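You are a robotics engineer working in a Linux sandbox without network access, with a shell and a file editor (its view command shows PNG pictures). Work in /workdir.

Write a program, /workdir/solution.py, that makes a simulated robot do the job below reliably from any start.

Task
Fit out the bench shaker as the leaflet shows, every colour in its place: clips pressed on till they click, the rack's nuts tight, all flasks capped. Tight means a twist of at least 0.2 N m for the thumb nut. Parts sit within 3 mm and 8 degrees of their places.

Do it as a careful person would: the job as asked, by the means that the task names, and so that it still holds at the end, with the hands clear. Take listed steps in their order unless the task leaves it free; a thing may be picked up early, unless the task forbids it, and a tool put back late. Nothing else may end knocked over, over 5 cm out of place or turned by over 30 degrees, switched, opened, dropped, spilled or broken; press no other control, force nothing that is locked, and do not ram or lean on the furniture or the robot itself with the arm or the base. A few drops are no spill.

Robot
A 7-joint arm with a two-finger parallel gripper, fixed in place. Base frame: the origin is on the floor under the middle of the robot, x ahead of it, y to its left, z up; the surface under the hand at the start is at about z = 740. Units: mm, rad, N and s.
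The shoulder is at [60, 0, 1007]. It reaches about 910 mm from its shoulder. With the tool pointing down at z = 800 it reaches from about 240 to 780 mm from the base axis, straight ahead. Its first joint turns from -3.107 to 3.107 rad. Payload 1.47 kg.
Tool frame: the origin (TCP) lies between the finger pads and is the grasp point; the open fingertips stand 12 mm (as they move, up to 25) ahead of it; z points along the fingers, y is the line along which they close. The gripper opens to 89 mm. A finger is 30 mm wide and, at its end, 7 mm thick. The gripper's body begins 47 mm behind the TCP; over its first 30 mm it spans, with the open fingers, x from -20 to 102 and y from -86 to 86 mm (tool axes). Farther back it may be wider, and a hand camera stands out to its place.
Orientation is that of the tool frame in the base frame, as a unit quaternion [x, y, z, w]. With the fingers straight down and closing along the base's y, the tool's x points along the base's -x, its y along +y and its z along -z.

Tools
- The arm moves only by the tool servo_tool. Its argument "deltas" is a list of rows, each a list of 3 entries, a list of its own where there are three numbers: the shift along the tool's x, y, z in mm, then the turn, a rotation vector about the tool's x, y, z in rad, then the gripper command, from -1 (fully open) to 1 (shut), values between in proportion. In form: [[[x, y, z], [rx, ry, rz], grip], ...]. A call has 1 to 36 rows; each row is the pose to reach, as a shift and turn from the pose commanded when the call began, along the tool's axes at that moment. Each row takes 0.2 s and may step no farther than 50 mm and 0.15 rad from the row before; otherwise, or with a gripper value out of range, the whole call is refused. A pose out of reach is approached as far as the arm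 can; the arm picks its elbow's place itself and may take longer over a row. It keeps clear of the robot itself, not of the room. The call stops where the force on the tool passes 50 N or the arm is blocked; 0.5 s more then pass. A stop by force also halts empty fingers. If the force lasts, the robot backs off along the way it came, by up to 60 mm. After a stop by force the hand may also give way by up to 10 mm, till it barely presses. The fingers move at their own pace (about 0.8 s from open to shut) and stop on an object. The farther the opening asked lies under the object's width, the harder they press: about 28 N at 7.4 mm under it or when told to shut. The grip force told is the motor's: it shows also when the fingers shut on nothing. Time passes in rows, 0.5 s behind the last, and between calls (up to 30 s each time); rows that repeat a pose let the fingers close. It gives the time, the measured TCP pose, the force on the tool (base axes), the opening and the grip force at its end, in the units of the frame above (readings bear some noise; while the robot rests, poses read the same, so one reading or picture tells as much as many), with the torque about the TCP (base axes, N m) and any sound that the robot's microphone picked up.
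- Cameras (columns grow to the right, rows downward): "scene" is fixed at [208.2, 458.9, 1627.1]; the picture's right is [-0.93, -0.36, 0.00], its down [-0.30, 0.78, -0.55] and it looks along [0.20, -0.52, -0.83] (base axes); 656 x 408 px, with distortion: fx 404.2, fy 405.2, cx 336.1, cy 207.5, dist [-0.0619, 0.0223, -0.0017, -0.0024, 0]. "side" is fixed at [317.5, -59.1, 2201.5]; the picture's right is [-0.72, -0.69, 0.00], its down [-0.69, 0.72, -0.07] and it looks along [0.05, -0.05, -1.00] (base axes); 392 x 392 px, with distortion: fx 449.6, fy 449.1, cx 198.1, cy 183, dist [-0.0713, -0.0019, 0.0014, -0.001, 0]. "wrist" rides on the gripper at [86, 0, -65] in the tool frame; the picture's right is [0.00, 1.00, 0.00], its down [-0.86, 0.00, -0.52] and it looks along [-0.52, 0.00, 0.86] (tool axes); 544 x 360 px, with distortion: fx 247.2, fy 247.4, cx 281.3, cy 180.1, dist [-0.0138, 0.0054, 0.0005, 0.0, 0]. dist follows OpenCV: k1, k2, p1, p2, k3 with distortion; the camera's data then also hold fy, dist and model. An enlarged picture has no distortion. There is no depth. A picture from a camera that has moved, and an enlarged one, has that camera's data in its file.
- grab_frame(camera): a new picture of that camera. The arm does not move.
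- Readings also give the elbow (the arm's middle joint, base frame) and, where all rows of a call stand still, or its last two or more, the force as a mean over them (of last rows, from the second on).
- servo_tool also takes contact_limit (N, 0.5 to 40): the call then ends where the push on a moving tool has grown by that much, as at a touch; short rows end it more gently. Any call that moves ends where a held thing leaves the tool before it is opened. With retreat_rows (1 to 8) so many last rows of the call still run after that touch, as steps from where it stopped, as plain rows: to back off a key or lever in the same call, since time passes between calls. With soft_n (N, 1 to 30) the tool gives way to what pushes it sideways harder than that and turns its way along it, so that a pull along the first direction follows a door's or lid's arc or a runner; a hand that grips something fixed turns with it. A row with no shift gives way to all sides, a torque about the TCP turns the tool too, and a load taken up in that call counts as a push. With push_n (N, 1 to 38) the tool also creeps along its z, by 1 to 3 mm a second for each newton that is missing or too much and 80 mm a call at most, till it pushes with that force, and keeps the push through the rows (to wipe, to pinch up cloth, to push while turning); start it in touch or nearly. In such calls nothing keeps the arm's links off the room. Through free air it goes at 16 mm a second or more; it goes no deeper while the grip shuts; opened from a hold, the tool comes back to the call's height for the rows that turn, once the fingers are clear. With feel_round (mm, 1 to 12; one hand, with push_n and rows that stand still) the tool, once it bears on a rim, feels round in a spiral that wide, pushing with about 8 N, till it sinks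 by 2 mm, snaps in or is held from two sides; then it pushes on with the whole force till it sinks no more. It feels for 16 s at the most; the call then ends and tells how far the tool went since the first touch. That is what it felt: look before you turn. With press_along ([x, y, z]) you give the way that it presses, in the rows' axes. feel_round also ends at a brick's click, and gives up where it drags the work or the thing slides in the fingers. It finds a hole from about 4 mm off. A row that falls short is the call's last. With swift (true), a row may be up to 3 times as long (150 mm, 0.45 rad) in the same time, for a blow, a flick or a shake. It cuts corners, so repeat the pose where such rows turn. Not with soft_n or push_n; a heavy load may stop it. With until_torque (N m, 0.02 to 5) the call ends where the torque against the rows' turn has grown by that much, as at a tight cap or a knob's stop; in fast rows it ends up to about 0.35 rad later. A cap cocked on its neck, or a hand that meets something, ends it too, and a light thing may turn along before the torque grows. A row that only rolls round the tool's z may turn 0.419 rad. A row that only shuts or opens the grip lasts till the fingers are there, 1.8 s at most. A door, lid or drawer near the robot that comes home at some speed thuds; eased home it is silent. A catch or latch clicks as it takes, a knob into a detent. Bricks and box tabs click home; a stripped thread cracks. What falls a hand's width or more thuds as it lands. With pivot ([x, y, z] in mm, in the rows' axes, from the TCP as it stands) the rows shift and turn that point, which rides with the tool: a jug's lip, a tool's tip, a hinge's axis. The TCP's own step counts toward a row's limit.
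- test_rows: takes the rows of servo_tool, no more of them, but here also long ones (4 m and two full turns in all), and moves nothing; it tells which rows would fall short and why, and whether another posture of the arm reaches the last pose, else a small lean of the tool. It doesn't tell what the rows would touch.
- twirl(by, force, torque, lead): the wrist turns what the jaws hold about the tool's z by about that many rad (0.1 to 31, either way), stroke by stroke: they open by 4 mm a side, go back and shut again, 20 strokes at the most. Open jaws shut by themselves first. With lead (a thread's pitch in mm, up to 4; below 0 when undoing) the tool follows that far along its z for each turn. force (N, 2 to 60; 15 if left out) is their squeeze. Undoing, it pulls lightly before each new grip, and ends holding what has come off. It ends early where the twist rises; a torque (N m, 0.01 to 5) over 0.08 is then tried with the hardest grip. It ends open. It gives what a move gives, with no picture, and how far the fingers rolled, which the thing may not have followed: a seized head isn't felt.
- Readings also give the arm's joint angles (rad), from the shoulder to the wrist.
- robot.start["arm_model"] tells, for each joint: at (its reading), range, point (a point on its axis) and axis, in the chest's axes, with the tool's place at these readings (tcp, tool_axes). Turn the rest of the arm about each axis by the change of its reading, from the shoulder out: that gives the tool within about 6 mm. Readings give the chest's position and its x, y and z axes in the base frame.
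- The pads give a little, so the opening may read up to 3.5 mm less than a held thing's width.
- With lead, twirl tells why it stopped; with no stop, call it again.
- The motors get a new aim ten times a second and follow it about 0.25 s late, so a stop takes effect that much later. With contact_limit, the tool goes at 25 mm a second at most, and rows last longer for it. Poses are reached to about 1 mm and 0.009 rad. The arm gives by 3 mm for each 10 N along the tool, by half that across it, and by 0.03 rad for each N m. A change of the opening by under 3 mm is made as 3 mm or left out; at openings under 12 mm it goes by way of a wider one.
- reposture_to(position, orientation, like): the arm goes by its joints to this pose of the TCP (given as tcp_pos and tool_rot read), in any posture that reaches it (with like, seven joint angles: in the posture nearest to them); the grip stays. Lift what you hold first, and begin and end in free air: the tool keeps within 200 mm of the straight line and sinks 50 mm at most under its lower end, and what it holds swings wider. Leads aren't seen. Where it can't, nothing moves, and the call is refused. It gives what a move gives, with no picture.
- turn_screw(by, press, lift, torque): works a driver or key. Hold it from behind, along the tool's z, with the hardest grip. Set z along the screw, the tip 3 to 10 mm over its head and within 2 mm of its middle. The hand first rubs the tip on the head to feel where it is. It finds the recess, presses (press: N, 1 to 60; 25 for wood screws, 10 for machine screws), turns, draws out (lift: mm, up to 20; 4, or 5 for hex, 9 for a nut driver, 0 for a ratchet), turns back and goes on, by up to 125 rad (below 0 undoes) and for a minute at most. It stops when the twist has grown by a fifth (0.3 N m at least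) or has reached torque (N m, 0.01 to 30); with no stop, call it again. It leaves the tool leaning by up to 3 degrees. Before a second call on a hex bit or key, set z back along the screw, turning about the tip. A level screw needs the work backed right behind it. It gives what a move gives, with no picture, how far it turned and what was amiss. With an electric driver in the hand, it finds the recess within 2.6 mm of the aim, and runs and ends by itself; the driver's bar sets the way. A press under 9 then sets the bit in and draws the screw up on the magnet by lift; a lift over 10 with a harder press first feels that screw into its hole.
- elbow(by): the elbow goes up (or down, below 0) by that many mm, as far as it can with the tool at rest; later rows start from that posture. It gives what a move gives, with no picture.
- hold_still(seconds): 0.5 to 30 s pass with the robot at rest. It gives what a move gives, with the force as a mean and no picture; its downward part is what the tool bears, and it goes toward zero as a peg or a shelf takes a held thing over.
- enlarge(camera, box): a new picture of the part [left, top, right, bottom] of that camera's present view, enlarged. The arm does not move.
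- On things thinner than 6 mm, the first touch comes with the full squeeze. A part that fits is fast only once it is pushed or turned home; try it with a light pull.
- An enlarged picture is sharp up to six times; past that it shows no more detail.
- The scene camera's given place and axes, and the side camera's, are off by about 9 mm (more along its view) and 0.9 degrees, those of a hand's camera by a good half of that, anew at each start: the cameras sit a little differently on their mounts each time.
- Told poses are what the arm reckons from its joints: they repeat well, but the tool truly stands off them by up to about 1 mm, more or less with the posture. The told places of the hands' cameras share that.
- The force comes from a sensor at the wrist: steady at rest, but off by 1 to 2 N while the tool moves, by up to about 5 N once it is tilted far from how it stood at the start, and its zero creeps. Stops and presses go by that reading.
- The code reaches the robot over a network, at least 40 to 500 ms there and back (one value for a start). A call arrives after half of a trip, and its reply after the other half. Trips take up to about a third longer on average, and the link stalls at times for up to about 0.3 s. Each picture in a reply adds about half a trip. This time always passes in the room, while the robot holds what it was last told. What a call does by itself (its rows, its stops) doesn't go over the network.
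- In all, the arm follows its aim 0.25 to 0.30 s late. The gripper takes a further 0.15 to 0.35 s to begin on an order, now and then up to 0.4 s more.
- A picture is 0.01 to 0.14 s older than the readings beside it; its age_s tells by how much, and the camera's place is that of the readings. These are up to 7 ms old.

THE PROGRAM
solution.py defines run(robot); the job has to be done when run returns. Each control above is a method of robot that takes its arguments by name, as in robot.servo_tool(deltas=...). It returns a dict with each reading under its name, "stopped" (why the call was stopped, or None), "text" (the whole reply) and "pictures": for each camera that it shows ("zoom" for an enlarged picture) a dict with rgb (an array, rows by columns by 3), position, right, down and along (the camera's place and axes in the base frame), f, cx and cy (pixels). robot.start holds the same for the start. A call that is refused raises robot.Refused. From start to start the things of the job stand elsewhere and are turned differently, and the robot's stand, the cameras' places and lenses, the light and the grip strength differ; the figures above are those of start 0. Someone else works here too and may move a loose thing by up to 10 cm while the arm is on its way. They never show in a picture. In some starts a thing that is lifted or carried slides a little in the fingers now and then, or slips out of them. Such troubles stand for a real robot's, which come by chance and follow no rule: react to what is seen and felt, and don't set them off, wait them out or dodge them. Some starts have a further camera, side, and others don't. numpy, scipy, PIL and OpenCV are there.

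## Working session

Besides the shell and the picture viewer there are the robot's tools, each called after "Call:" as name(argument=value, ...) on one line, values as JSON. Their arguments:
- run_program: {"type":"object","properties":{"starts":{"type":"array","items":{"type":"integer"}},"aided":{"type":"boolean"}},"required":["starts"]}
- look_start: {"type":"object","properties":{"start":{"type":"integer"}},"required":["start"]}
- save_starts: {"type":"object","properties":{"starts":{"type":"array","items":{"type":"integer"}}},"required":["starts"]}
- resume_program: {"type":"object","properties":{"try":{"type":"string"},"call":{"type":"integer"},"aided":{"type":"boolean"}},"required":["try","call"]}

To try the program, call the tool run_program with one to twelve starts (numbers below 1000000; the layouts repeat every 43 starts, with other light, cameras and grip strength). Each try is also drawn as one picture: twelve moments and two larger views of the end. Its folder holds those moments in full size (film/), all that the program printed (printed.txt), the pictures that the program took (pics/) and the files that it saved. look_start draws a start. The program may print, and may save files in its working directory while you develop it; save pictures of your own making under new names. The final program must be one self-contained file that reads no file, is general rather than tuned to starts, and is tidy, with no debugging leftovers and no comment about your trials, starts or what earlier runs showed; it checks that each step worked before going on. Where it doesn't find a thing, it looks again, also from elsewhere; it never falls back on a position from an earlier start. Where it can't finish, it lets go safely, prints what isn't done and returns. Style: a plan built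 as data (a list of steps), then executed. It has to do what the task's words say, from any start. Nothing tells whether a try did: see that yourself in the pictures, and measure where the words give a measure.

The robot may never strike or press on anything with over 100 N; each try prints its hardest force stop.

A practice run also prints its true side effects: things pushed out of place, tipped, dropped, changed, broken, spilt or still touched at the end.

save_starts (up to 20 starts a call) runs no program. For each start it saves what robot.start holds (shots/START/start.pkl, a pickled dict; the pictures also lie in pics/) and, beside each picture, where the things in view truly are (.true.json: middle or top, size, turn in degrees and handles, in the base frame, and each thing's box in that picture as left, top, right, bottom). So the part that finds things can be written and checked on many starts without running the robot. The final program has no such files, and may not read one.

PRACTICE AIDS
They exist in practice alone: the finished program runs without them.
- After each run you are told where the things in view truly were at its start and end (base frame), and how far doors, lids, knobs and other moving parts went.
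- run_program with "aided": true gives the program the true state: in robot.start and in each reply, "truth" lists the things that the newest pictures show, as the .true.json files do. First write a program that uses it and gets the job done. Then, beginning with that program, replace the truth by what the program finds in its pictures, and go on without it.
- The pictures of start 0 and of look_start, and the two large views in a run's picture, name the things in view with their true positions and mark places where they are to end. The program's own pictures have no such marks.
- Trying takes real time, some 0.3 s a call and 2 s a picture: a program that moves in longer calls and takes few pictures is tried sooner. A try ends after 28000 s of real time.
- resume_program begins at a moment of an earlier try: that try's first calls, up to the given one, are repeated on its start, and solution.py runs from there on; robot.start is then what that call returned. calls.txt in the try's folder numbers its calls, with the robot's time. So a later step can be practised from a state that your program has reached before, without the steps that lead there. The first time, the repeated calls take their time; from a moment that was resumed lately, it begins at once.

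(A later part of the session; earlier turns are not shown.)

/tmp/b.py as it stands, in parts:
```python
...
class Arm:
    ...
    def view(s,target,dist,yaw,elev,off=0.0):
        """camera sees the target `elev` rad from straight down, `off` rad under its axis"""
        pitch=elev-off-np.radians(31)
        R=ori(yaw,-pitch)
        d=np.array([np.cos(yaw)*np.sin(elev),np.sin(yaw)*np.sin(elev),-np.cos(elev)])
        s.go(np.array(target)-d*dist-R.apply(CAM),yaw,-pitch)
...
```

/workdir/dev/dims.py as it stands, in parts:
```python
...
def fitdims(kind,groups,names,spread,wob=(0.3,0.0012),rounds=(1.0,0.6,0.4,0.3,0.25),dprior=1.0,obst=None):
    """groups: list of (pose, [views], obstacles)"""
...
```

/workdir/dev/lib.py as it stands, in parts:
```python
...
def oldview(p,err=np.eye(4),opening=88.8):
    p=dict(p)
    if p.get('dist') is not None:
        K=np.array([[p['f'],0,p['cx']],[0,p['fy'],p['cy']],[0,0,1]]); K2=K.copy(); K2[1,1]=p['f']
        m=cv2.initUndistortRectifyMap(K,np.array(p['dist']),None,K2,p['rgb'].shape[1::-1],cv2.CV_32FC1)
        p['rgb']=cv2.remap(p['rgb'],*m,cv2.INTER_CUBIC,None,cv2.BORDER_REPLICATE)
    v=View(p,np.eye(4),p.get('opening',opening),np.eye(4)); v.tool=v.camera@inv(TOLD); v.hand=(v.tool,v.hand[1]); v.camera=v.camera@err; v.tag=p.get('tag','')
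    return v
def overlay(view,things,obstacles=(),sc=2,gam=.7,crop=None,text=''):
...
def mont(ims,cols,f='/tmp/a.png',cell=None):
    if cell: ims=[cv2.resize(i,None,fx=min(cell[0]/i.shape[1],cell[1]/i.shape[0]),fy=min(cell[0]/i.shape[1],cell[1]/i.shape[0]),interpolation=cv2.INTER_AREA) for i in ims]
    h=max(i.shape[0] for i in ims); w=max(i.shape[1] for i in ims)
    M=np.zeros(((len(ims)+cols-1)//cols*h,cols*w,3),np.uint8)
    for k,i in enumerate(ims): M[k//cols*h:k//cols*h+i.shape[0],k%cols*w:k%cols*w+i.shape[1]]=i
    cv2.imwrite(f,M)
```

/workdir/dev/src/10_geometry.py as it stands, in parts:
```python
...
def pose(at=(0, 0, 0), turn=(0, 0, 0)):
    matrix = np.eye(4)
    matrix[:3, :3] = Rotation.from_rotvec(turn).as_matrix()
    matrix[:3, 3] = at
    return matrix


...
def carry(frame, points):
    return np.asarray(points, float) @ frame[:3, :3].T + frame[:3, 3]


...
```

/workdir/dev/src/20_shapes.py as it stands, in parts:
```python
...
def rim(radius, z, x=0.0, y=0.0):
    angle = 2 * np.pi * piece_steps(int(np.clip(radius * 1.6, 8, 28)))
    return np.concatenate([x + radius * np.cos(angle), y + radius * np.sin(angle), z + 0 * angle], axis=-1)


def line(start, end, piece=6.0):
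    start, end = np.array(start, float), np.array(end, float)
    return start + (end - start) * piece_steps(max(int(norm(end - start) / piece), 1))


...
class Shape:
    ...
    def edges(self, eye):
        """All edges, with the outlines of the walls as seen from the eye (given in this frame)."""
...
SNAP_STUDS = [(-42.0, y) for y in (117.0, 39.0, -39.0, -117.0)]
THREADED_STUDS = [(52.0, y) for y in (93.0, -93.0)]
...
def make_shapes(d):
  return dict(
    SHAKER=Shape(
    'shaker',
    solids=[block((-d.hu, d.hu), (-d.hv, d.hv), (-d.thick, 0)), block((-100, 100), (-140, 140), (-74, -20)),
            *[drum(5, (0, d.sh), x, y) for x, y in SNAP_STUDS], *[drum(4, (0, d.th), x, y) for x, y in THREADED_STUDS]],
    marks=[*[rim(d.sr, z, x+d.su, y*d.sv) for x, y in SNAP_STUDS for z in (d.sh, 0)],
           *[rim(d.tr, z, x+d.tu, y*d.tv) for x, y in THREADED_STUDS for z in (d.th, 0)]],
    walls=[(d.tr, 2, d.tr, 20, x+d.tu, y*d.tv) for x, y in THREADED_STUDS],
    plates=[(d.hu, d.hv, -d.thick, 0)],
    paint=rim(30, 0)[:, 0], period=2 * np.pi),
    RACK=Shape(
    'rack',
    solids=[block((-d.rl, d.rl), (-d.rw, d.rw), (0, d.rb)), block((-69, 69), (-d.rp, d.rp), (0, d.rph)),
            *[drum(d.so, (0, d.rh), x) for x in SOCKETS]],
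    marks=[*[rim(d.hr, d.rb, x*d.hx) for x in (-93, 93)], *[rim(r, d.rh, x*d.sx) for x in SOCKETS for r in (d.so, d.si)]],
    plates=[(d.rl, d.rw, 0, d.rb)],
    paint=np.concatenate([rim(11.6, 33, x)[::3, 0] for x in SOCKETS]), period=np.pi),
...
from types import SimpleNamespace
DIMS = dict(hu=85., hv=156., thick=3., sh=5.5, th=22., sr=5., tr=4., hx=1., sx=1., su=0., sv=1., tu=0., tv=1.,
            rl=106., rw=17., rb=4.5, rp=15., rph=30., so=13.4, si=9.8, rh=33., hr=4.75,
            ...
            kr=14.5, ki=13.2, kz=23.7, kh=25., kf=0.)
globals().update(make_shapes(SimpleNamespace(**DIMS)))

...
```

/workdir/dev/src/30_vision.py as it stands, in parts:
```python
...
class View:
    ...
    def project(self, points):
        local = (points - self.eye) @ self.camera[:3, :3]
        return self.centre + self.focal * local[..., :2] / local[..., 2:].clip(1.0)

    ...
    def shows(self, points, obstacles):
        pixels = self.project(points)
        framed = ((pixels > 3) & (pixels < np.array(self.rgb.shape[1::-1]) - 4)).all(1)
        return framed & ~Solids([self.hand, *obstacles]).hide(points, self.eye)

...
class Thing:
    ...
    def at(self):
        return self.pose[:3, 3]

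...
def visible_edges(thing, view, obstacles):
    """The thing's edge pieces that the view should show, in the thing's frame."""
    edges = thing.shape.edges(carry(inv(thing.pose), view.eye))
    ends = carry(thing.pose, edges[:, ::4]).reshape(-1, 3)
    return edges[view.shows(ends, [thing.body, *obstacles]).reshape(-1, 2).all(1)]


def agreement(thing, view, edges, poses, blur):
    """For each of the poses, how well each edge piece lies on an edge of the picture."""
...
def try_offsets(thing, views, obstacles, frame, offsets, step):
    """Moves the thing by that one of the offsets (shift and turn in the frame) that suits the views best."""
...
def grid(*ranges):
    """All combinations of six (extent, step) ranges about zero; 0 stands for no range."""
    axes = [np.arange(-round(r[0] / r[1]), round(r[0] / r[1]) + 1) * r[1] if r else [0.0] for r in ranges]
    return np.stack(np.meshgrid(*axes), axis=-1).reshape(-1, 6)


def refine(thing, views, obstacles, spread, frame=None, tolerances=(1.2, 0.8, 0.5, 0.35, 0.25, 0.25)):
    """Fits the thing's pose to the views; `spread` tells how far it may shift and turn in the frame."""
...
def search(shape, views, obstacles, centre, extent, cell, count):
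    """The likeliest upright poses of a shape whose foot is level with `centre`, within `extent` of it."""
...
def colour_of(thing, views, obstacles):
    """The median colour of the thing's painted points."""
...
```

View /tmp/a.png

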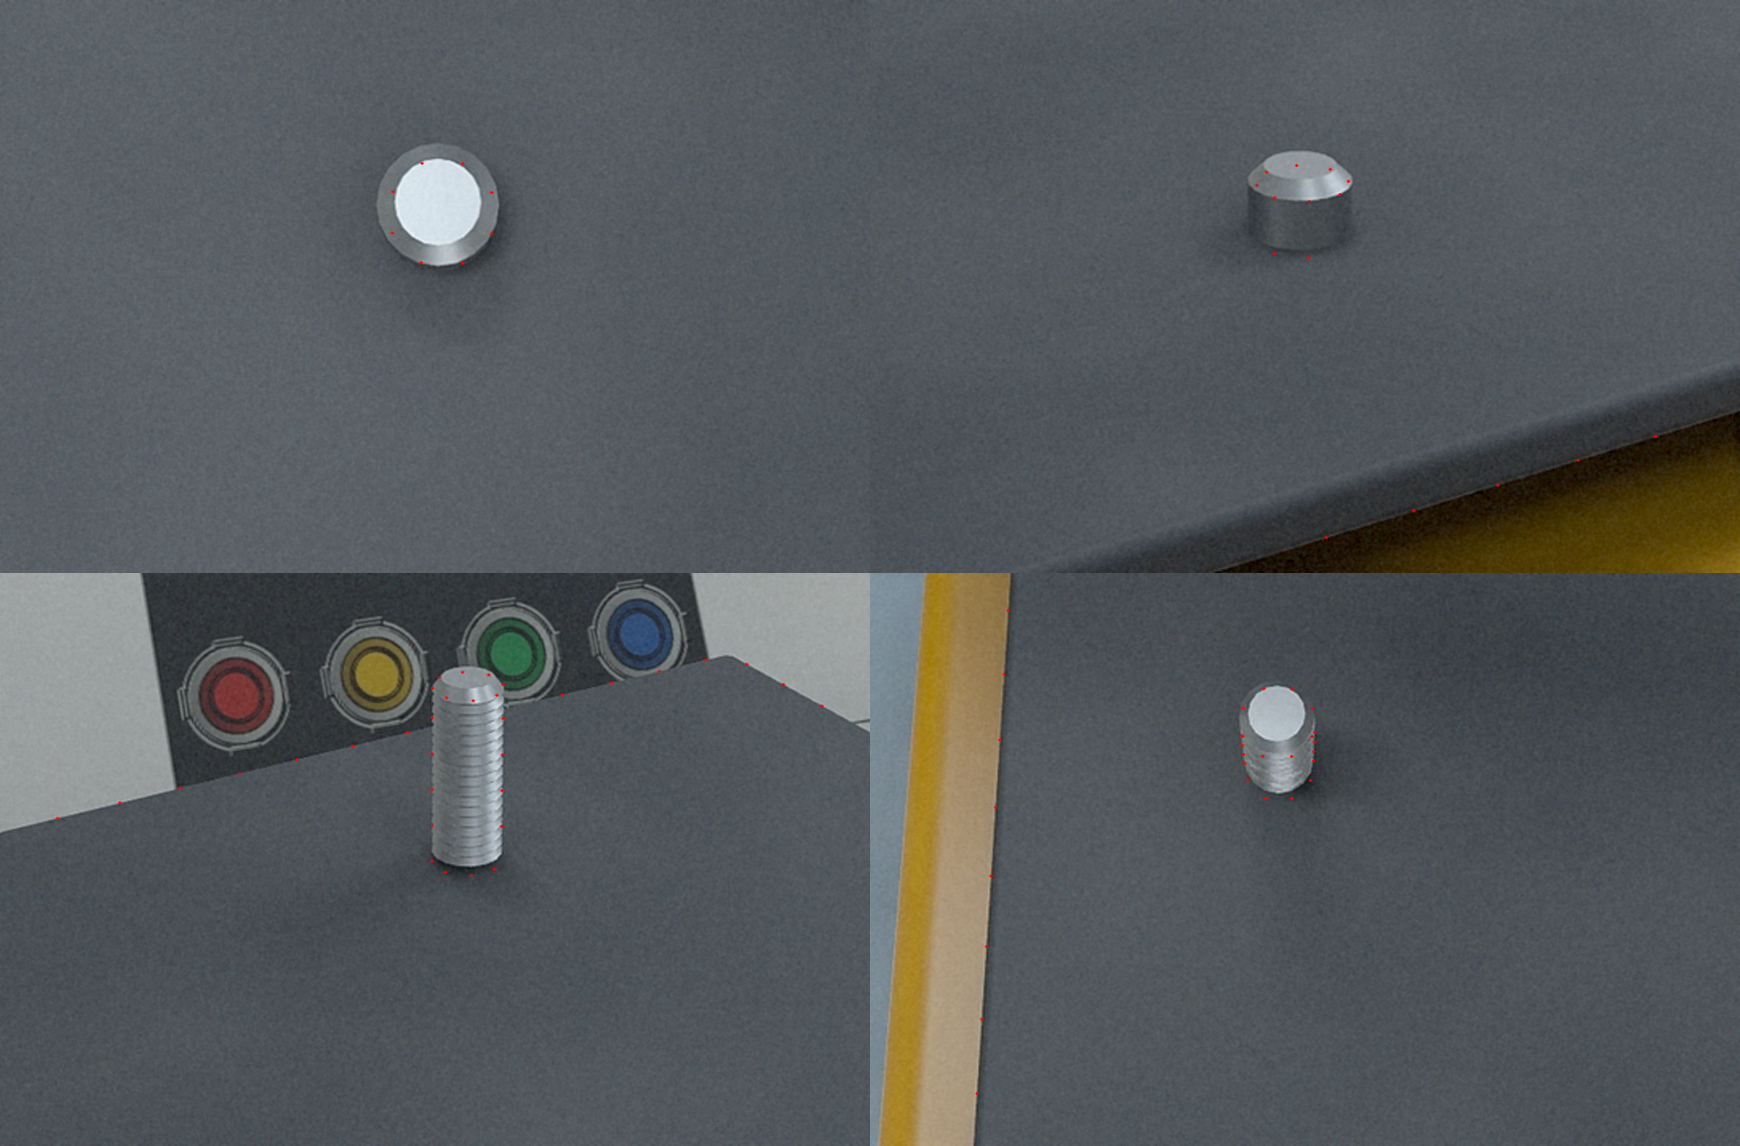

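```bash
cd /workdir; python3 - <<'E'
f='dev/src/20_shapes.py'; s=open(f).read()
a=s.index("    marks=[*[rim(d.sr"); b=s.index("    plates=[(d.hu")
s=s[:a]+'''    marks=[*[rim(r, z, x, y) for x, y in SNAP_STUDS for r, z in ((5, d.sh), (d.sr, d.sh+1.5))],
           *[rim(r, z, x+d.tu, y*d.tv) for x, y in THREADED_STUDS for r, z in ((4, d.th), (d.tr, d.th+1.1))]],
    walls=[(4, 2, 4, 20, x+d.tu, y*d.tv) for x, y in THREADED_STUDS],
'''+s[b:]
s=s.replace("sr=5., tr=4.","sr=3.5, tr=2.9").replace("thick=3.","thick=3.5")
open(f,'w').write(s)
E
cat > /tmp/t4.py <<'E'
import sys; sys.path.insert(0,'/workdir/dev')
from dims import *
sh=pickle.load(open('runs/007_start0/shots.pkl','rb'))
P0,e0=pickle.load(open('/tmp/cal_0.pkl','rb'))
vs=[oldview(p,e0) for p in sh[:23]]
out,w=fitdims('SHAKER',[(P0,vs,[])],'hu hv thick sh th sr tr tu tv'.split(),[2,2,2,0,0,.01],wob=(.4,.002))
out2,w=fitdims('SHAKER',[(P0,vs[19:],[])],'sh th sr tr'.split(),[2,2,0,0,0,.01],wob=(.4,.002))
cals=pickle.load(open('/tmp/cals.pkl','rb')); cals[0]=(P0,e0)
G={k:[] for k in 'RACK NUT CLIP TUBE FLASK CAP'.split()}
key=lambda n:[k for k in G if k.lower() in n.split()[-1]][0]
for s in (26,10,3,15):
    sh=pickle.load(open(f'runs/010_start{s}/shots.pkl','rb')); e=cals[s][1]
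    for p in sh:
        if 'thing' in p:
            t=p['thing']; k=key(t['name']); v=oldview(p,e)
            th=Thing(globals()[k],pose((*t['centre'][:2],743.6),(0,0,deg(t['yaw']) if k=='RACK' else sh[0]['bench'][1])))
            try_offsets(th,[v],[],th.pose,grid((5,.5),(5,.5),0,0,0,(0.12,0.02) if k=='CLIP' else (.02,.005) if k=='RACK' else 0),.5)
            refine(th,[v],[],[2,2,0,0,0,.05 if th.shape.period else 0])
            print(s,t['name'],(th.at[:2]-t['centre'][:2]).round(1),round(th.quality,2))
            G[k].append((th.pose,[v],[]))
sh=pickle.load(open('runs/006_start0/shots.pkl','rb'))
for k,idx in (('CLIP',(16,17,18)),('FLASK',(19,20)),('CAP',(21,22)),('RACK',(23,24,25,26)),('NUT',(27,28,29)),('TUBE',(30,31))):
    print(k,[np.round(sh[i]['target']) for i in idx])
pickle.dump(G,open('/tmp/G.pkl','wb'))
E
python3 /tmp/t4.py
```

```text
SHAKER med 0.117 hu=85.006±0.02, hv=156.004±0.04, thick=3.319±0.11, sh=5.865±0.05, th=21.699±0.04, sr=3.719±0.01, tr=3.127±0.02, tu=0.082±0.02, tv=1.001±0.00
  pose changes [[0.0, 0.0, 0.0]]
SHAKER med 0.027 sh=5.979±0.12, th=21.569±0.09, sr=3.508±0.03, tr=3.398±0.05
  pose changes [[0.2, -0.3, 0.0]]
26 clip [-0.6  0.2] 0.81
26 clip [1.1 0.3] 0.8
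26 clip [ 0.4 -1.1] 0.8
26 green slip cap [ 0.4 -0.1] 0.74
26 yellow taped flask [1.5 0.3] 0.75
26 red taped flask [1.1 0.4] 0.85
26 shaker tube rack [0.7 1. ] 0.74
26 white culture tube [0.1 0.3] 0.6
26 black culture tube [0.9 0.3] 0.53
26 purple culture tube [ 0.8 -0. ] 0.53
26 thumb nut [0.3 0.9] 0.6
26 thumb nut [0.8 0.4] 0.64
26 red slip cap [ 0.9 -0.4] 0.55
10 clip [-1.3  0.5] 0.78
10 clip [-1.  -0.2] 0.77
10 clip [-1.  -0.6] 0.77
10 green slip cap [-1.3  0. ] 0.73
10 yellow taped flask [-0.3 -0.7] 0.72
10 red taped flask [-0.7 -1.1] 0.79
10 shaker tube rack [-0.6 -0.6] 0.73
10 white culture tube [-1.3  0.5] 0.64
10 black culture tube [-1.4 -0.6] 0.55
10 purple culture tube [-1.4 -0.4] 0.59
10 thumb nut [ 0.6 -0.2] 0.64
10 thumb nut [ 0.4 -0.6] 0.67
10 red slip cap [ 0.4 -0.6] 0.63
3 clip [-1.7  0.2] 0.7
3 clip [-0.5  0.2] 0.72
3 clip [-1.2  0.6] 0.76
3 green slip cap [-1.4  0.8] 0.54
3 yellow taped flask [0.1 0.6] 0.69
3 red taped flask [0.5 1.2] 0.74
3 shaker tube rack [-1.1 -0.2] 0.75
3 white culture tube [-0.6  0.4] 0.38
3 black culture tube [-1.4 -0.4] 0.49
3 purple culture tube [-0.8 -0. ] 0.61
3 thumb nut [-1.1  0.5] 0.63
3 thumb nut [-1.3 -0.2] 0.7
3 red slip cap [-1.1 -0.6] 0.51
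15 clip [-1.5  0.4] 0.65
15 clip [-0.7 -0.1] 0.74
15 clip [-1.3  0.3] 0.75
15 green slip cap [-1.4  0.6] 0.6
15 yellow taped flask [-0.2 -0.7] 0.64
15 red taped flask [-0.2 -0.4] 0.77
15 shaker tube rack [-0.5 -0.9] 0.72
15 white culture tube [-0.6 -0.1] 0.58
15 black culture tube [-0.5  0.1] 0.5
15 purple culture tube [-0.7 -0.3] 0.55
15 thumb nut [ 0.1 -0.9] 0.59
15 thumb nut [-0.  -0.8] 0.59
15 red slip cap [ 0.2 -1.3] 0.55
CLIP [array([ 488, -343,  755]), array([ 488, -343,  755]), array([ 488, -343,  755])]
FLASK [array([ 383, -342,  784]), array([ 383, -342,  784])]
CAP [array([ 488, -421,  756]), array([ 488, -421,  756])]
RACK [array([500, 287, 760]), array([500, 287, 760]), array([500, 287, 760]), array([500, 287, 760])]
NUT [array([562, 143, 765]), array([562, 143, 765]), array([562, 143, 765])]
TUBE [array([388, 215, 794]), array([388, 215, 794])]
```

```bash
cd /workdir; sed -i 's/sh=5.5, th=22.,/sh=5.8, th=21.7,/' dev/src/20_shapes.py; cat > /tmp/t5.py <<'E'
import sys; sys.path.insert(0,'/workdir/dev')
from dims import *
G=pickle.load(open('/tmp/G.pkl','rb')); P0,e0=pickle.load(open('/tmp/cal_0.pkl','rb'))
sh=pickle.load(open('runs/006_start0/shots.pkl','rb'))
N=dict(RACK='rl rw rb so si rh hr hx sx',NUT='nr ni nz0 nz1 ns nf',CLIP='cr ch co t0 z0 t1 z1 cf',TUBE='ur ui uz0 uz1 ug',FLASK='fr fz b0 bz0 b1 bz1 pr pi pz0',CAP='kr ki kz kf')
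ims=[]
for k,idx in (('CLIP',(16,17,18)),('FLASK',(19,20)),('CAP',(21,22)),('RACK',(23,24,25,26)),('NUT',(27,28,29)),('TUBE',(30,31))):
    vs=[oldview(sh[i],e0) for i in idx]
    th=Thing(globals()[k],pose((*sh[idx[0]]['target'][:2],743.6)))
    try_offsets(th,vs,[],th.pose,grid((3,.5),(3,.5),0,0,0,0),.5)
    refine(th,vs,[],[2,2,1,0,0,.05 if th.shape.period else 0]); print(k,th.at,th.quality)
    out,w=fitdims(k,G[k]+[(th.pose,vs,[])],N[k].split(),[2,2,.4,0,0,.02 if th.shape.period else 0],rounds=(1,.8,.6,.5,.4,.3,.25,.25,.2))
    ims+=[overlay(v,[t],crop=30) for v,t,_ in (out[0],out[-1],out[-2])]
mont(ims,6,cell=(330,420))
E
python3 /tmp/t5.py
```

```text
CLIP [ 488.473 -343.13   745.053] 0.7302219347356257
CLIP med 0.108 cr=28.512±0.05, ch=7.031±0.32, co=5.659±0.02, t0=28.858±0.05, z0=28.029±0.29, t1=29.639±0.05, z1=26.728±0.29, cf=-0.549±0.33
  pose changes [[0.4, 0.3, -0.1], [-0.2, 0.2, 0.0], [-0.1, 0.4, -0.0], [0.5, 0.0, 0.1], [0.1, -0.1, 0.0], [0.3, 0.5, 0.3], [0.4, 0.1, -0.3], [0.0, 0.0, -0.1], [-0.0, -0.2, -0.1], [0.2, 0.4, 0.0], [0.0, 0.1, 0.0], [0.2, -0.3, 0.1], [-0.2, 0.4, -0.0]]
FLASK [ 383.062 -342.047  744.71 ] 0.5828906682492028
FLASK med 0.05 fr=25.478±0.03, fz=5.887±0.12, b0=19.645±0.02, bz0=27.214±0.08, b1=14.501±0.02, bz1=42.911±0.06, pr=9.538±0.02, pi=9.522±0.01, pz0=63.236±0.06
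  pose changes [[-0.7, 0.6, -0.2], [0.3, -0.3, -0.1], [0.1, 0.1, 0.1], [-0.2, 0.4, -0.4], [-0.7, 0.3, -0.7], [-0.2, 0.1, -0.7], [-0.8, 0.4, -0.3], [-0.0, 0.0, -0.5], [-0.7, 1.2, 0.4]]
CAP [ 489.909 -421.468  743.541] 0.49903074812319864
CAP med 0.054 kr=14.169±0.02, ki=12.713±0.02, kz=23.318±0.03, kf=-0.009±0.06
  pose changes [[0.3, -0.2, -0.1], [-0.1, 0.1, -0.3], [0.3, -0.3, -0.0], [0.2, 0.6, 0.2], [0.0, -0.1, -0.6], [0.4, 0.0, -0.4], [0.3, -0.2, -0.1], [0.0, 0.6, 0.2], [-0.9, 0.5, 0.5]]
RACK [498.862 286.719 743.92 ] 0.6661905978465575
RACK med 0.243 rl=105.317±0.10, rw=16.870±0.02, rb=6.610±0.10, so=13.353±0.01, si=9.480±0.01, rh=33.235±0.08, hr=4.856±0.03, hx=0.997±0.00, sx=1.000±0.00
  pose changes [[-1.3, 0.1, -0.8], [-0.5, -0.0, -0.1], [-0.1, -0.0, -0.5], [-0.6, 0.0, -0.4], [0.5, -0.2, 0.2]]
NUT [561.397 143.79  744.161] 0.37951136001171254
NUT med 0.078 nr=12.837±0.01, ni=11.590±0.01, nz0=29.395±0.04, nz1=41.885±0.03, ns=7.992±0.02, nf=0.547±0.08
  pose changes [[-0.3, -0.3, -0.3], [-0.3, -0.3, -0.4], [0.1, 0.5, 0.4], [0.2, 0.4, 0.3], [0.2, -0.1, -0.2], [0.1, 0.0, -0.2], [0.1, 0.2, -0.1], [0.1, 0.1, -0.1], [0.4, -0.4, 0.3]]
TUBE [387.58  215.991 743.468] 0.6320989264641531
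TUBE med 0.1 ur=9.469±0.01, ui=8.295±0.01, uz0=75.257±0.07, uz1=98.625±0.02, ug=7.793±0.01
  pose changes [[-0.0, -0.1, 0.2], [-0.1, 0.8, -0.6], [-0.1, 0.3, -0.2], [-0.2, -0.6, 0.6], [0.3, 0.6, -0.4], [-0.4, -0.1, 0.3], [-0.3, 0.1, -0.2], [-0.3, 0.4, -0.3], [-0.1, -0.2, -0.3], [-0.3, -0.1, 0.2], [-0.3, 0.2, -0.0], [-0.2, -0.1, 0.2], [0.1, -0.3, 0.2]]
```

View /tmp/a.png

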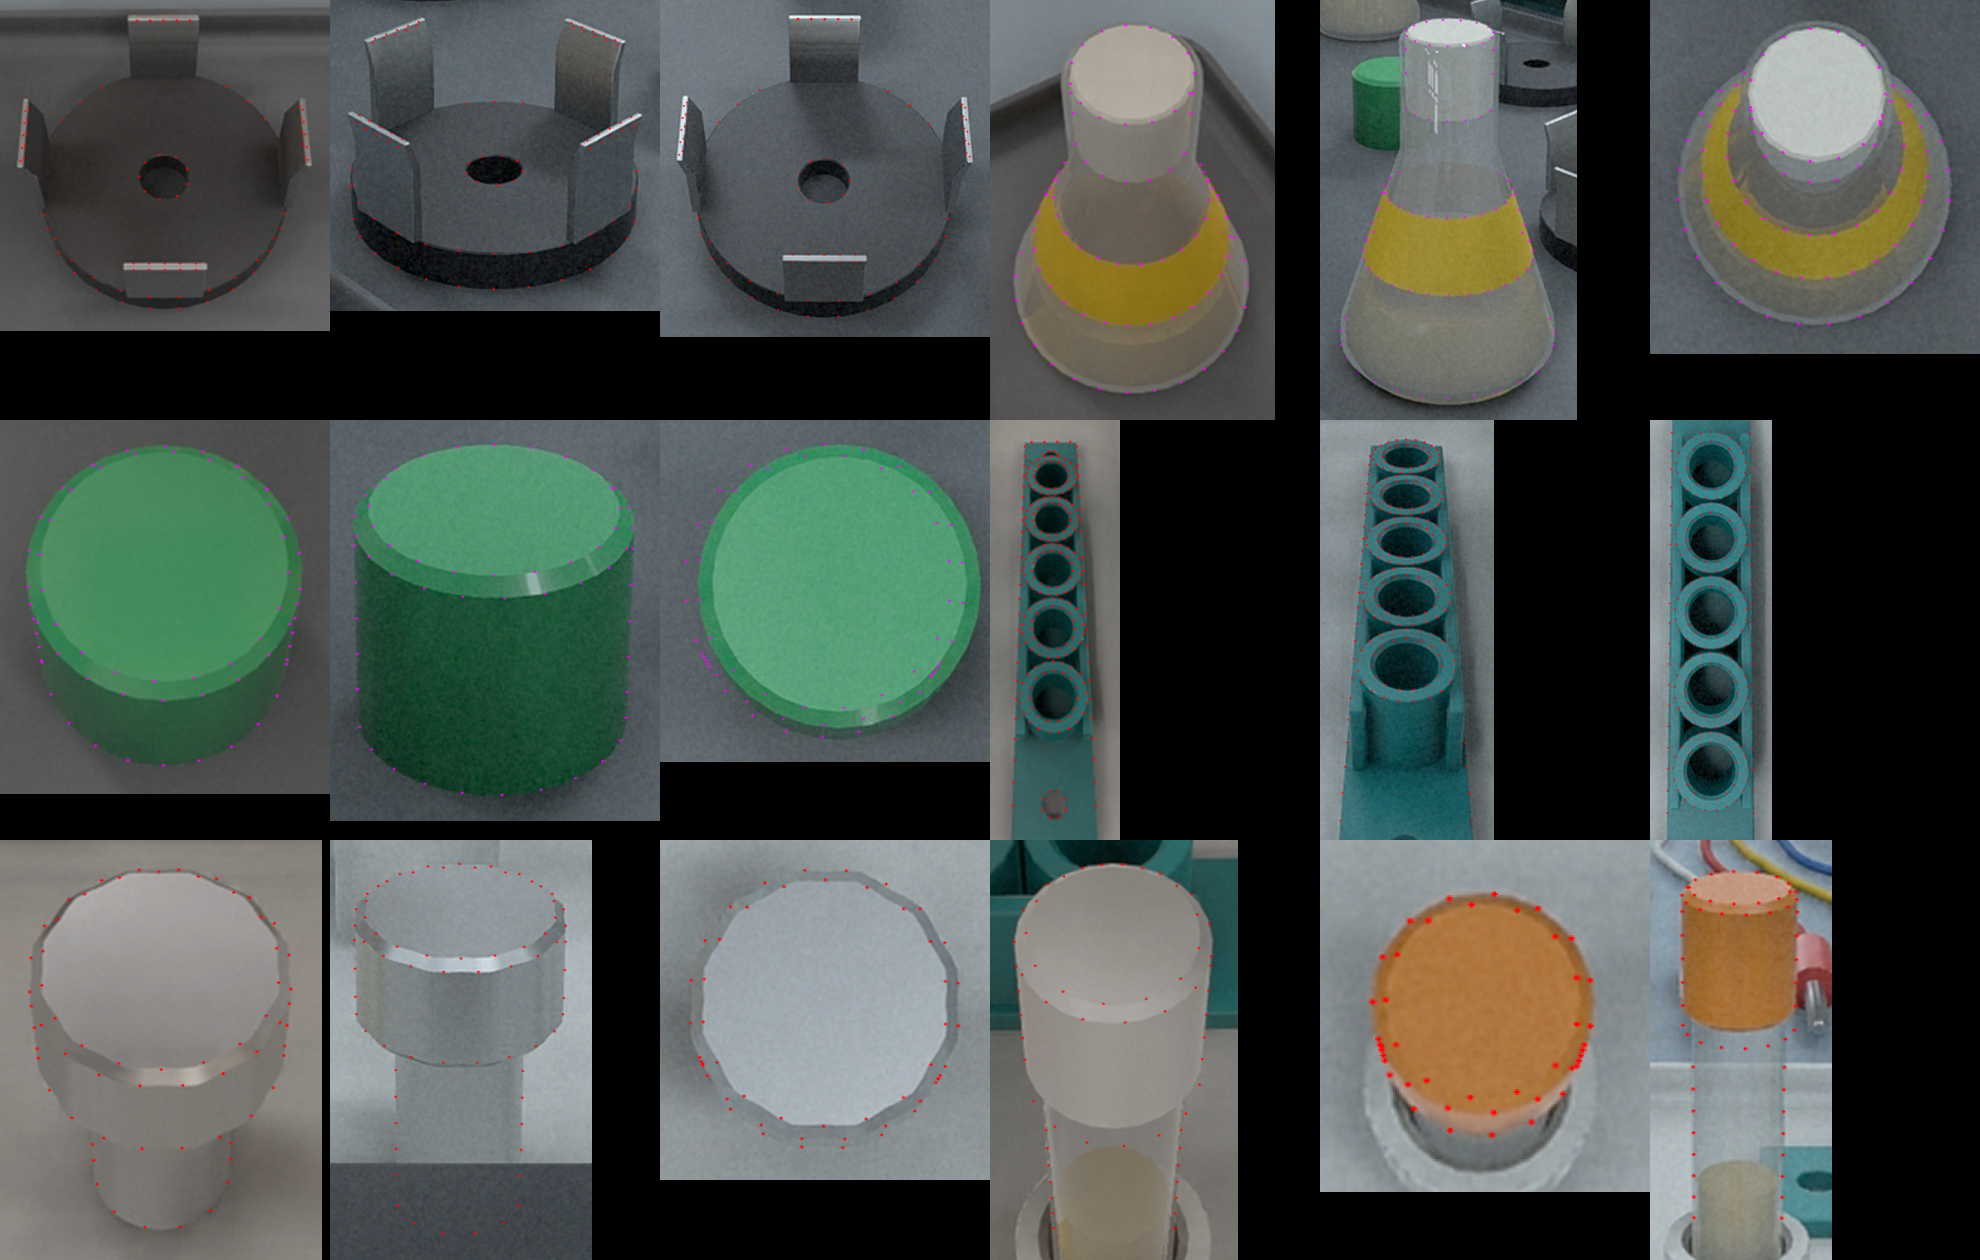

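```bash
cd /workdir; python3 - <<'E'
f='dev/src/20_shapes.py'; s=open(f).read()
a=s.index("DIMS = dict("); b=s.index("globals().update")
s=s[:a]+'''DIMS = dict(hu=85., hv=156., thick=3.4, sh=5.8, th=21.7, sr=3.5, tr=3.0, hx=1., sx=1., su=0., sv=1., tu=0., tv=1.,
            rl=106., rw=17., rb=6., rp=15., rph=30., so=13.4, si=9.6, rh=33., hr=4.8,
            nr=12.85, ni=11.6, nz0=29.3, nz1=41.85, ns=8., nf=0.3,
            cr=28.5, ch=7., co=5.65, cz=24., t0=28.85, z0=28., t1=29.65, z1=27., cf=0.,
            ur=9.5, ui=8.3, uz0=78.5, uz1=98.7, ug=7.9,
            fr=25.5, fz=5.8, b0=19.65, bz0=27.2, b1=14.5, bz1=42.9, pr=9.53, pi=9.53, pz=80., pz1=79., pz0=63.2,
            kr=14.25, ki=12.75, kz=23.4, kh=25., kf=0.)
'''+s[b:]
open(f,'w').write(s)
f='dev/src/30_vision.py'; s=open(f).read()
s=s.replace('''    ends = carry(thing.pose, edges[:, ::4]).reshape(-1, 3)
    return edges[view.shows(ends, [thing.body, *obstacles]).reshape(-1, 2).all(1)]
''','''    ends = carry(thing.pose, edges[:, ::4])
    run, sight = ends[:, 1] - ends[:, 0], ends[:, 0] - view.eye
    broadside = norm(np.cross(run, sight), axis=1) > 0.3 * norm(run, axis=1) * norm(sight, axis=1)
    return edges[broadside & view.shows(ends.reshape(-1, 3), [thing.body, *obstacles]).reshape(-1, 2).all(1)]
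''')
open(f,'w').write(s)
E
python3 /tmp/t5.py | grep -v pose; cat > /tmp/t6.py <<'E'
import sys; sys.path.insert(0,'/workdir/dev')
from lib import *
cals=pickle.load(open('/tmp/cals.pkl','rb'))
for s in (26,10,3,15):
    sh=pickle.load(open(f'runs/010_start{s}/shots.pkl','rb')); P,e=cals[s]; tr=[oldview(p,e) for p in sh if p['tag']=='tray']
    sk=Thing(SHAKER,P); grey=colour_of(sk,[oldview(p,e) for p in sh[1:7]],[]); print(s,'grey',grey)
    truth=sh[0]['truth']
    for side,vs in ((-1,tr[:2]),(1,tr[2:])):
        c=carry(P,(-60,side*320,-70))
        for shape,n in ((RACK,3),(FLASK,8),(TUBE,12),(CAP,10),(NUT,10),(CLIP,8)):
            t=time.time(); res=[]
            for cand in search(shape,vs,[],c,230,1.0 if shape is not RACK else 1.5,n):
                th=Thing(shape,cand); refine(th,vs,[sk.body],[3,3,1,0,0,.1 if shape.period else 0],tolerances=(2,1.2,.8,.6))
                near=[q for q in truth if shape.name in q['name'].split()[-1] and norm(np.array(q['centre'][:2])-th.at[:2])<4]
                res.append(f"{'*'+near[0]['name'][:3] if near else ''}{th.quality:.2f}"+(f"{(colour_of(th,vs,[])/grey).round(2).tolist()}".replace(' ','') if near and s==3 else ''))
            print(' ',side,shape.name,' '.join(res),f'{time.time()-t:.1f}s')
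E
python3 /tmp/t6.py
```

```text
CLIP [ 488.362 -343.008  745.024] 0.7759936872948876
CLIP med 0.107 cr=28.538±0.05, ch=7.071±0.32, co=5.668±0.02, t0=28.858±0.05, z0=28.055±0.29, t1=29.638±0.05, z1=26.751±0.29, cf=-0.470±0.33
FLASK [ 383.008 -342.714  744.011] 0.7216284884641859
FLASK med 0.055 fr=25.559±0.03, fz=6.913±0.11, b0=19.649±0.02, bz0=27.198±0.08, b1=14.506±0.02, bz1=42.922±0.06, pr=9.544±0.02, pi=9.525±0.01, pz0=63.251±0.06
CAP [ 489.546 -420.995  743.978] 0.6173544908683339
CAP med 0.048 kr=14.173±0.02, ki=12.706±0.02, kz=23.361±0.03, kf=0.067±0.06
RACK [499.224 286.598 744.157] 0.727618915478371
RACK med 0.184 rl=105.368±0.10, rw=16.879±0.02, rb=6.566±0.09, so=13.281±0.01, si=8.629±0.01, rh=34.274±0.07, hr=4.876±0.03, hx=0.995±0.00, sx=0.994±0.00
NUT [561.399 143.805 743.962] 0.39657665416624316
NUT med 0.078 nr=12.840±0.01, ni=11.592±0.01, nz0=29.397±0.04, nz1=41.890±0.03, ns=7.993±0.02, nf=0.542±0.08
TUBE [387.543 216.033 743.577] 0.6841250392108941
TUBE med 0.065 ur=9.472±0.01, ui=8.299±0.01, uz0=79.088±0.04, uz1=98.625±0.02, ug=7.790±0.01
26 grey [43.718 42.51  42.828]
  -1 rack 0.20 0.17 0.16 2.0s
  -1 flask *yel0.86 *blu0.85 *gre0.83 0.29 *red0.81 0.20 0.28 0.27 0.5s
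  -1 tube 0.57 0.31 0.24 0.30 0.30 0.13 0.05 0.07 0.11 0.04 0.07 0.07 0.2s
  -1 cap *gre0.84 0.36 0.28 0.28 0.32 0.28 0.29 0.28 0.19 0.22 0.2s
  -1 nut 0.27 0.40 0.37 0.29 0.26 0.29 0.30 0.25 0.37 0.21 0.2s
  -1 clip 0.66 0.67 0.69 0.70 0.44 0.35 0.30 0.28 1.0s
  1 rack *sha0.77 0.56 0.55 1.9s
  1 flask 0.14 0.12 0.11 0.11 0.12 0.19 0.11 0.09 0.5s
  1 tube *whi0.61 *pin0.64 *ora0.60 *pur0.60 *bla0.51 0.30 0.25 0.13 0.24 0.17 0.29 0.14 0.2s
  1 cap *yel0.77 *blu0.76 *red0.81 0.40 0.36 0.41 0.35 0.25 0.30 0.32 0.2s
  1 nut *thu0.57 0.33 *thu0.40 0.26 0.35 0.31 0.24 0.40 0.38 0.24 0.2s
  1 clip 0.36 0.30 0.30 0.24 0.27 0.22 0.30 0.30 1.0s
10 grey [83.13  81.032 74.845]
  -1 rack 0.13 0.13 0.11 2.0s
  -1 flask *yel0.82 *blu0.83 *red0.77 *gre0.84 0.16 0.20 0.22 0.13 0.5s
  -1 tube 0.31 0.32 0.80 0.72 0.23 0.22 0.24 0.20 0.06 -0.01 0.10 0.03 0.2s
  -1 cap *gre0.86 0.40 0.41 0.36 0.39 0.27 0.31 0.29 0.25 0.30 0.2s
  -1 nut 0.41 0.51 0.37 0.34 0.35 0.27 0.17 0.28 0.27 0.23 0.2s
  -1 clip 0.69 0.68 0.67 0.70 0.24 0.27 0.26 0.23 1.0s
  1 rack *sha0.75 0.54 0.54 2.0s
  1 flask 0.14 0.16 0.10 0.17 0.16 0.09 0.19 0.08 0.4s
  1 tube *whi0.67 *ora0.68 *pin0.66 *pur0.64 *bla0.65 0.30 0.30 0.22 0.14 0.13 0.21 0.18 0.2s
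  1 cap *yel0.75 *red0.83 *blu0.76 0.38 0.32 0.31 0.34 0.32 0.21 0.28 0.2s
  1 nut *thu0.64 *thu0.46 0.41 0.33 0.35 0.27 0.38 0.25 0.27 0.33 0.2s
  1 clip 0.30 0.30 0.26 0.19 0.24 0.31 0.29 0.28 0.9s
3 grey [48.577 52.152 53.546]
  -1 rack 0.12 0.12 0.14 1.9s
  -1 flask *yel0.84[2.130000114440918,1.6399999856948853,0.3499999940395355] *blu0.82[0.5600000023841858,1.0399999618530273,1.649999976158142] *red0.75[1.8700000047683716,0.5799999833106995,0.5] *gre0.78[0.5,1.2899999618530273,0.7300000190734863] 0.16 0.13 0.16 0.16 0.4s
  -1 tube 0.27 0.24 0.54 0.61 0.21 0.18 0.23 0.26 -0.01 0.08 0.08 0.12 0.2s
  -1 cap *gre0.79[0.6700000166893005,1.149999976158142,0.7799999713897705] 0.39 0.26 0.31 0.27 0.21 0.19 0.30 0.26 0.23 0.2s
  -1 nut 0.43 0.36 0.34 0.33 0.30 0.31 0.30 0.20 0.20 0.25 0.2s
  -1 clip 0.68 0.69 0.63 0.64 0.32 0.24 0.29 0.23 1.0s
  1 rack *sha0.69[0.7699999809265137,1.7799999713897705,1.75] 0.50 0.47 2.0s
  1 flask 0.21 0.15 0.21 0.15 0.13 0.15 0.14 0.16 0.5s
  1 tube *whi0.58[2.7300000190734863,2.619999885559082,2.490000009536743] *ora0.69[2.1600000858306885,1.350000023841858,0.8899999856948853] *pin0.64[2.5799999237060547,1.6399999856948853,1.8600000143051147] *pur0.61[1.5199999809265137,1.190000057220459,1.809999942779541] *bla0.61[0.7900000214576721,0.8299999833106995,0.7900000214576721] 0.26 0.22 0.21 0.16 0.31 0.18 0.41 0.2s
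  1 cap *yel0.84[2.549999952316284,2.2300000190734863,0.9800000190734863] *blu0.83[1.1799999475479126,1.5700000524520874,2.200000047683716] *red0.84[2.4000000953674316,1.0199999809265137,0.9399999976158142] 0.31 0.29 0.25 0.31 0.28 0.27 0.44 0.2s
  1 nut 0.34 0.34 0.33 0.34 0.37 0.25 0.33 0.30 0.34 0.32 0.2s
  1 clip 0.35 0.28 0.30 0.23 0.26 0.19 0.25 0.20 1.1s
15 grey [53.383 51.546 49.68 ]
  -1 rack 0.13 0.13 0.12 2.1s
  -1 flask *yel0.84 *red0.83 *blu0.86 *gre0.83 0.18 0.15 0.08 0.16 0.4s
  -1 tube 0.30 0.76 0.64 0.25 0.22 0.21 0.24 0.07 0.10 0.12 0.10 -0.00 0.2s
  -1 cap *gre0.82 0.42 0.28 0.33 0.25 0.23 0.44 0.26 0.22 0.32 0.2s
  -1 nut 0.48 0.25 0.26 0.31 0.35 0.35 0.22 0.29 0.27 0.22 0.2s
  -1 clip 0.71 0.67 0.62 0.62 0.36 0.30 0.24 0.22 1.0s
  1 rack *sha0.77 0.54 0.55 1.9s
  1 flask 0.15 0.15 0.08 0.14 0.09 0.20 0.11 0.12 0.4s
  1 tube *whi0.67 *ora0.61 *pin0.64 *pur0.60 *bla0.58 0.20 0.35 0.18 0.23 0.21 0.22 0.15 0.2s
  1 cap *yel0.79 *red0.83 *blu0.76 0.31 0.32 0.33 0.29 0.28 0.28 0.42 0.2s
  1 nut *thu0.56 0.30 0.33 0.41 0.34 0.35 0.27 0.34 0.28 0.27 0.2s
  1 clip 0.32 0.27 0.13 0.26 0.28 0.26 0.22 0.20 1.0s
```

```bash
cd /workdir; cat > /tmp/t7.py <<'E'
import sys; sys.path.insert(0,'/workdir/dev')
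from lib import *
cals=pickle.load(open('/tmp/cals.pkl','rb'))
def quads(view):
    bright=cv2.GaussianBlur(view.rgb,(0,0),.7).max(-1)
    k=int(view.focal/3.5)|1
    paper=cv2.morphologyEx(bright,cv2.MORPH_CLOSE,np.ones((k,k)))
    dark=cv2.morphologyEx((bright<0.5*paper).astype(np.uint8),cv2.MORPH_CLOSE,np.ones((1,1)))
    out=[]
    for c in cv2.findContours(dark,cv2.RETR_LIST,cv2.CHAIN_APPROX_NONE)[0]:
        h=cv2.convexHull(c); q=cv2.approxPolyDP(h,0.03*cv2.arcLength(h,True),True)
        if len(q)==4 and cv2.contourArea(q)>(view.focal/12)**2 and cv2.contourArea(c)>.7*cv2.contourArea(q): out.append(q[:,0].astype(float))
    return out,dark
ims=[]; Q={}
for s in (26,10,3,15):
    sh=pickle.load(open(f'runs/010_start{s}/shots.pkl','rb')); P,e=cals[s]
    for i in (1,2,7,8):
        v=oldview(sh[i],e); q,dark=quads(v); im=v.rgb[:,:,::-1].astype(np.uint8).copy(); im[dark>0]//=2
        for a in q: cv2.polylines(im,[a.astype(np.int32)],True,(0,0,255),1)
        ims.append(im[::-1,::-1]); Q[s,i]=q
mont(ims,4,cell=(480,320)); pickle.dump(Q,open('/tmp/Q.pkl','wb'))
E
python3 /tmp/t7.py
```

```text
(no output)
```

View /tmp/a.png

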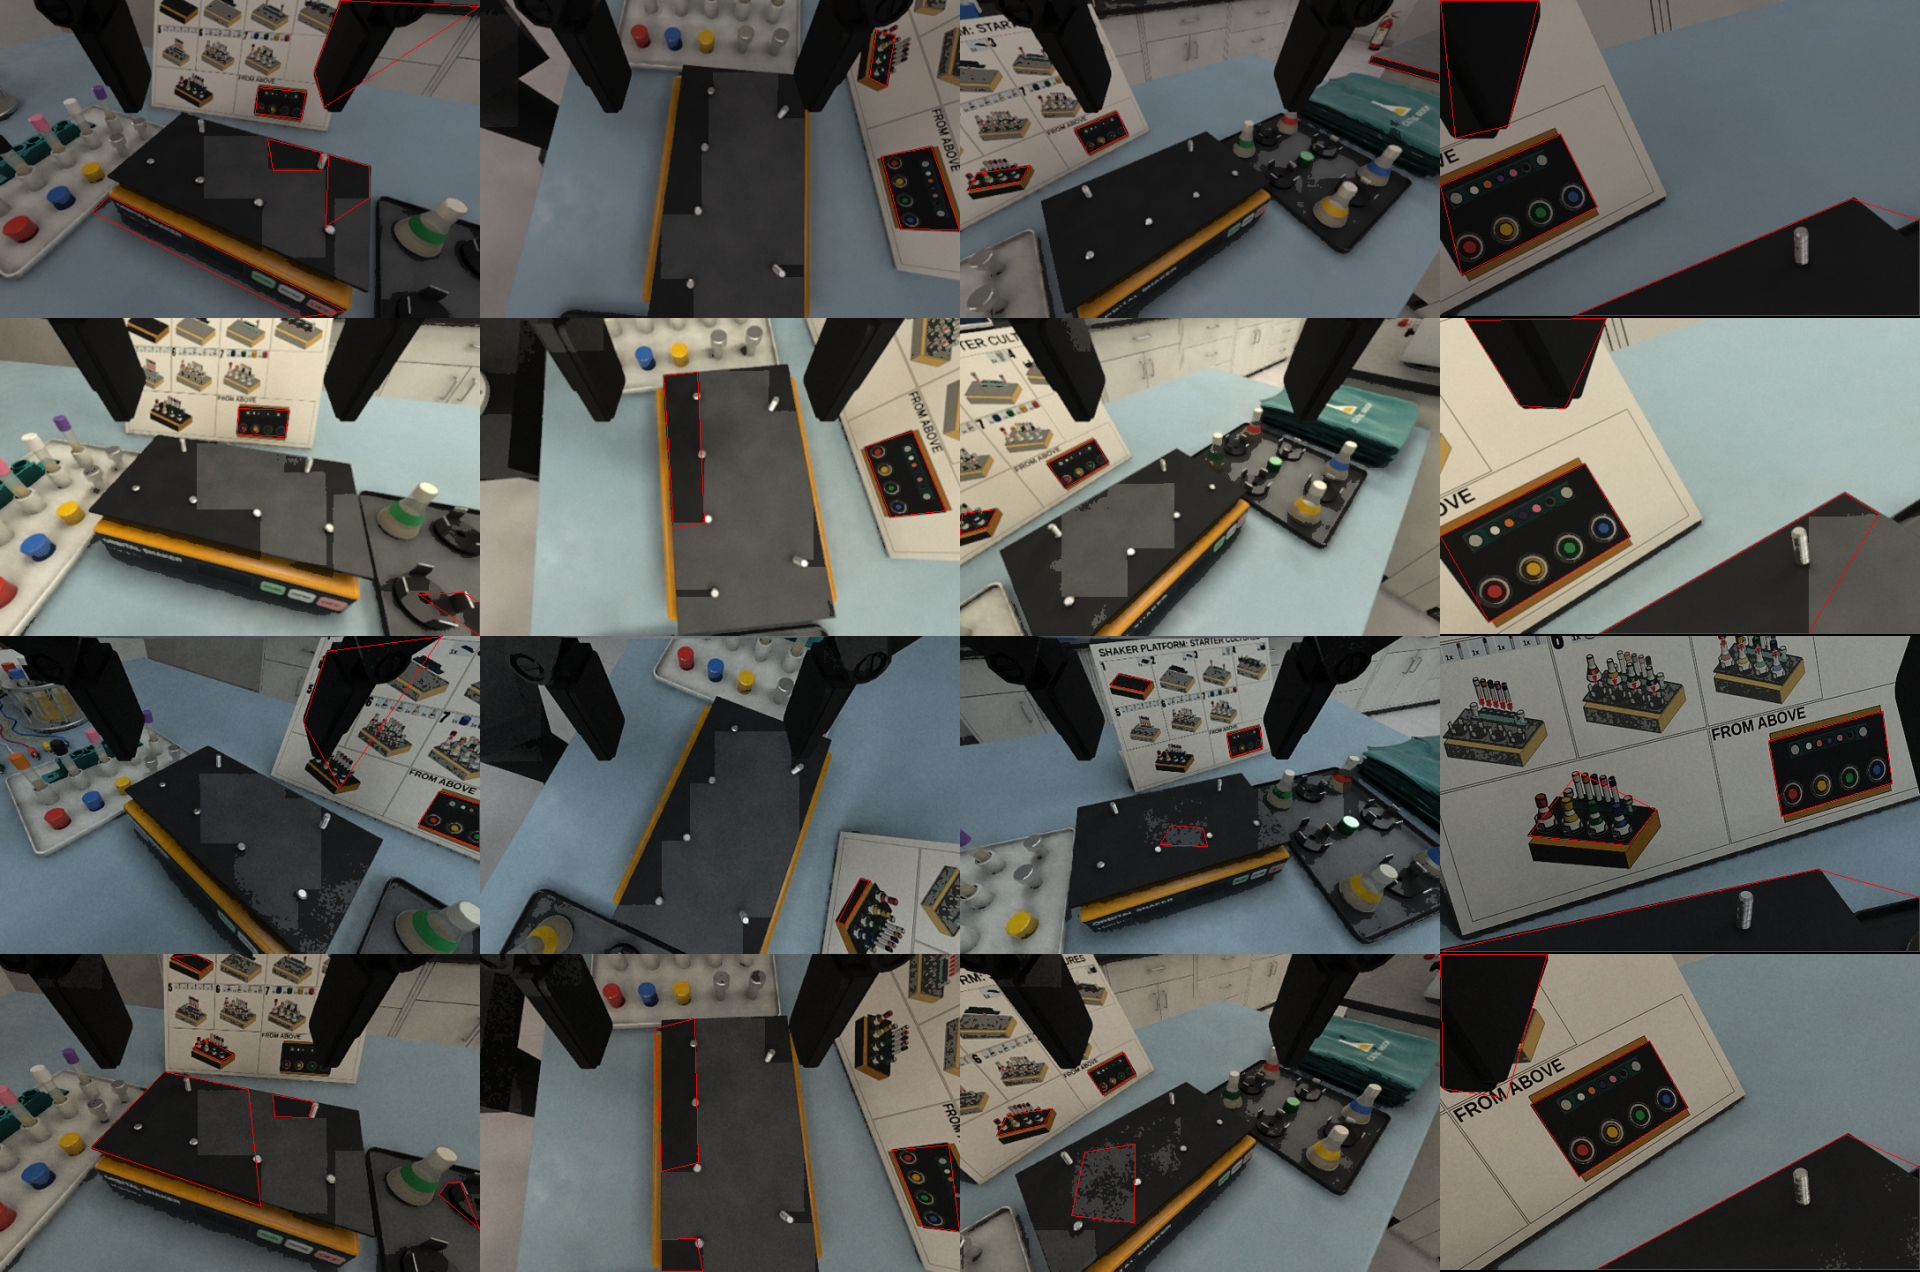

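```bash
cd /workdir; cat > /tmp/t8.py <<'E'
import sys; sys.path.insert(0,'/workdir/dev')
from lib import *
cals=pickle.load(open('/tmp/cals.pkl','rb')); Q=pickle.load(open('/tmp/Q.pkl','rb'))
def corners(k): return k*np.array([(0,156,85),(0,-156,85),(0,-156,-85),(0,156,-85.)])
ims=[]
for s,ids in ((26,(1,7)),(10,(1,2,7)),(15,(7,8)),(3,(7,8))):
    sh=pickle.load(open(f'runs/010_start{s}/shots.pkl','rb')); P,e=cals[s]; vs={i:oldview(sh[i],e) for i in ids}
    best=None
    def fr(x): return P@pose(x[:3],(0,0,x[3]))@pose(turn=(0,x[4],0))
    for qs in itertools.product(*[Q[s,i] for i in ids]):
        def res(x):
            o=[]
            for i,q in zip(ids,qs):
                p=vs[i].project(carry(fr(x),corners(x[5]))); d=norm(p[:,None]-q[None]-(p.mean(0)-q.mean(0)),axis=-1); o.append((p-q[d.argmin(1)]).ravel())
            return np.concatenate(o)
        r=least_squares(res,[190,-40,-20,0,.5,.3],x_scale=[10,10,10,.1,.1,.03],max_nfev=30)
        if best is None or r.cost<best.cost: best=r
    x=best.x; print(s,best.cost,x[:3],np.degrees(x[3:5]),x[5])
    for i in ids[-1:]+ids[:1]:
        a,b=np.meshgrid(np.arange(260,-110,-.5),np.arange(330,-80,-.5)); px=vs[i].project(carry(fr(x),np.stack([0*a,a,b],-1)))
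        im=cv2.remap(vs[i].rgb,px.astype(np.float32),None,cv2.INTER_CUBIC).clip(0,255).astype(np.uint8)[:,:,::-1].copy()
        for g in range(-100,330,50): cv2.line(im,(0,int((330-g)*2)),(20,int((330-g)*2)),(0,0,255)); cv2.putText(im,str(g),(22,int((330-g)*2)),0,.5,(0,0,255)); cv2.line(im,(int((260-g)*2),800),(int((260-g)*2),820),(0,0,255)); cv2.putText(im,str(g),(int((260-g)*2),800),0,.5,(0,0,255))
        ims.append(im)
mont([ims[k] for k in (4,6,7,3)],2)
E
python3 /tmp/t8.py
```

```text
26 1.7687099046109687 [246.889  16.794 -28.752] [11.676 24.561] 0.32673014888559876
10 5.817365267754409 [222.064  -6.323 -30.956] [ 6.375 30.377] 0.3307395121911296
15 1.7937277451376104 [ 324.94  -101.032  -71.016] [11.861 28.842] 0.3885206452963844
3 1.476109544086239 [-129.598  -13.816  217.884] [ 8.471 30.378] 0.06537935320469991
```

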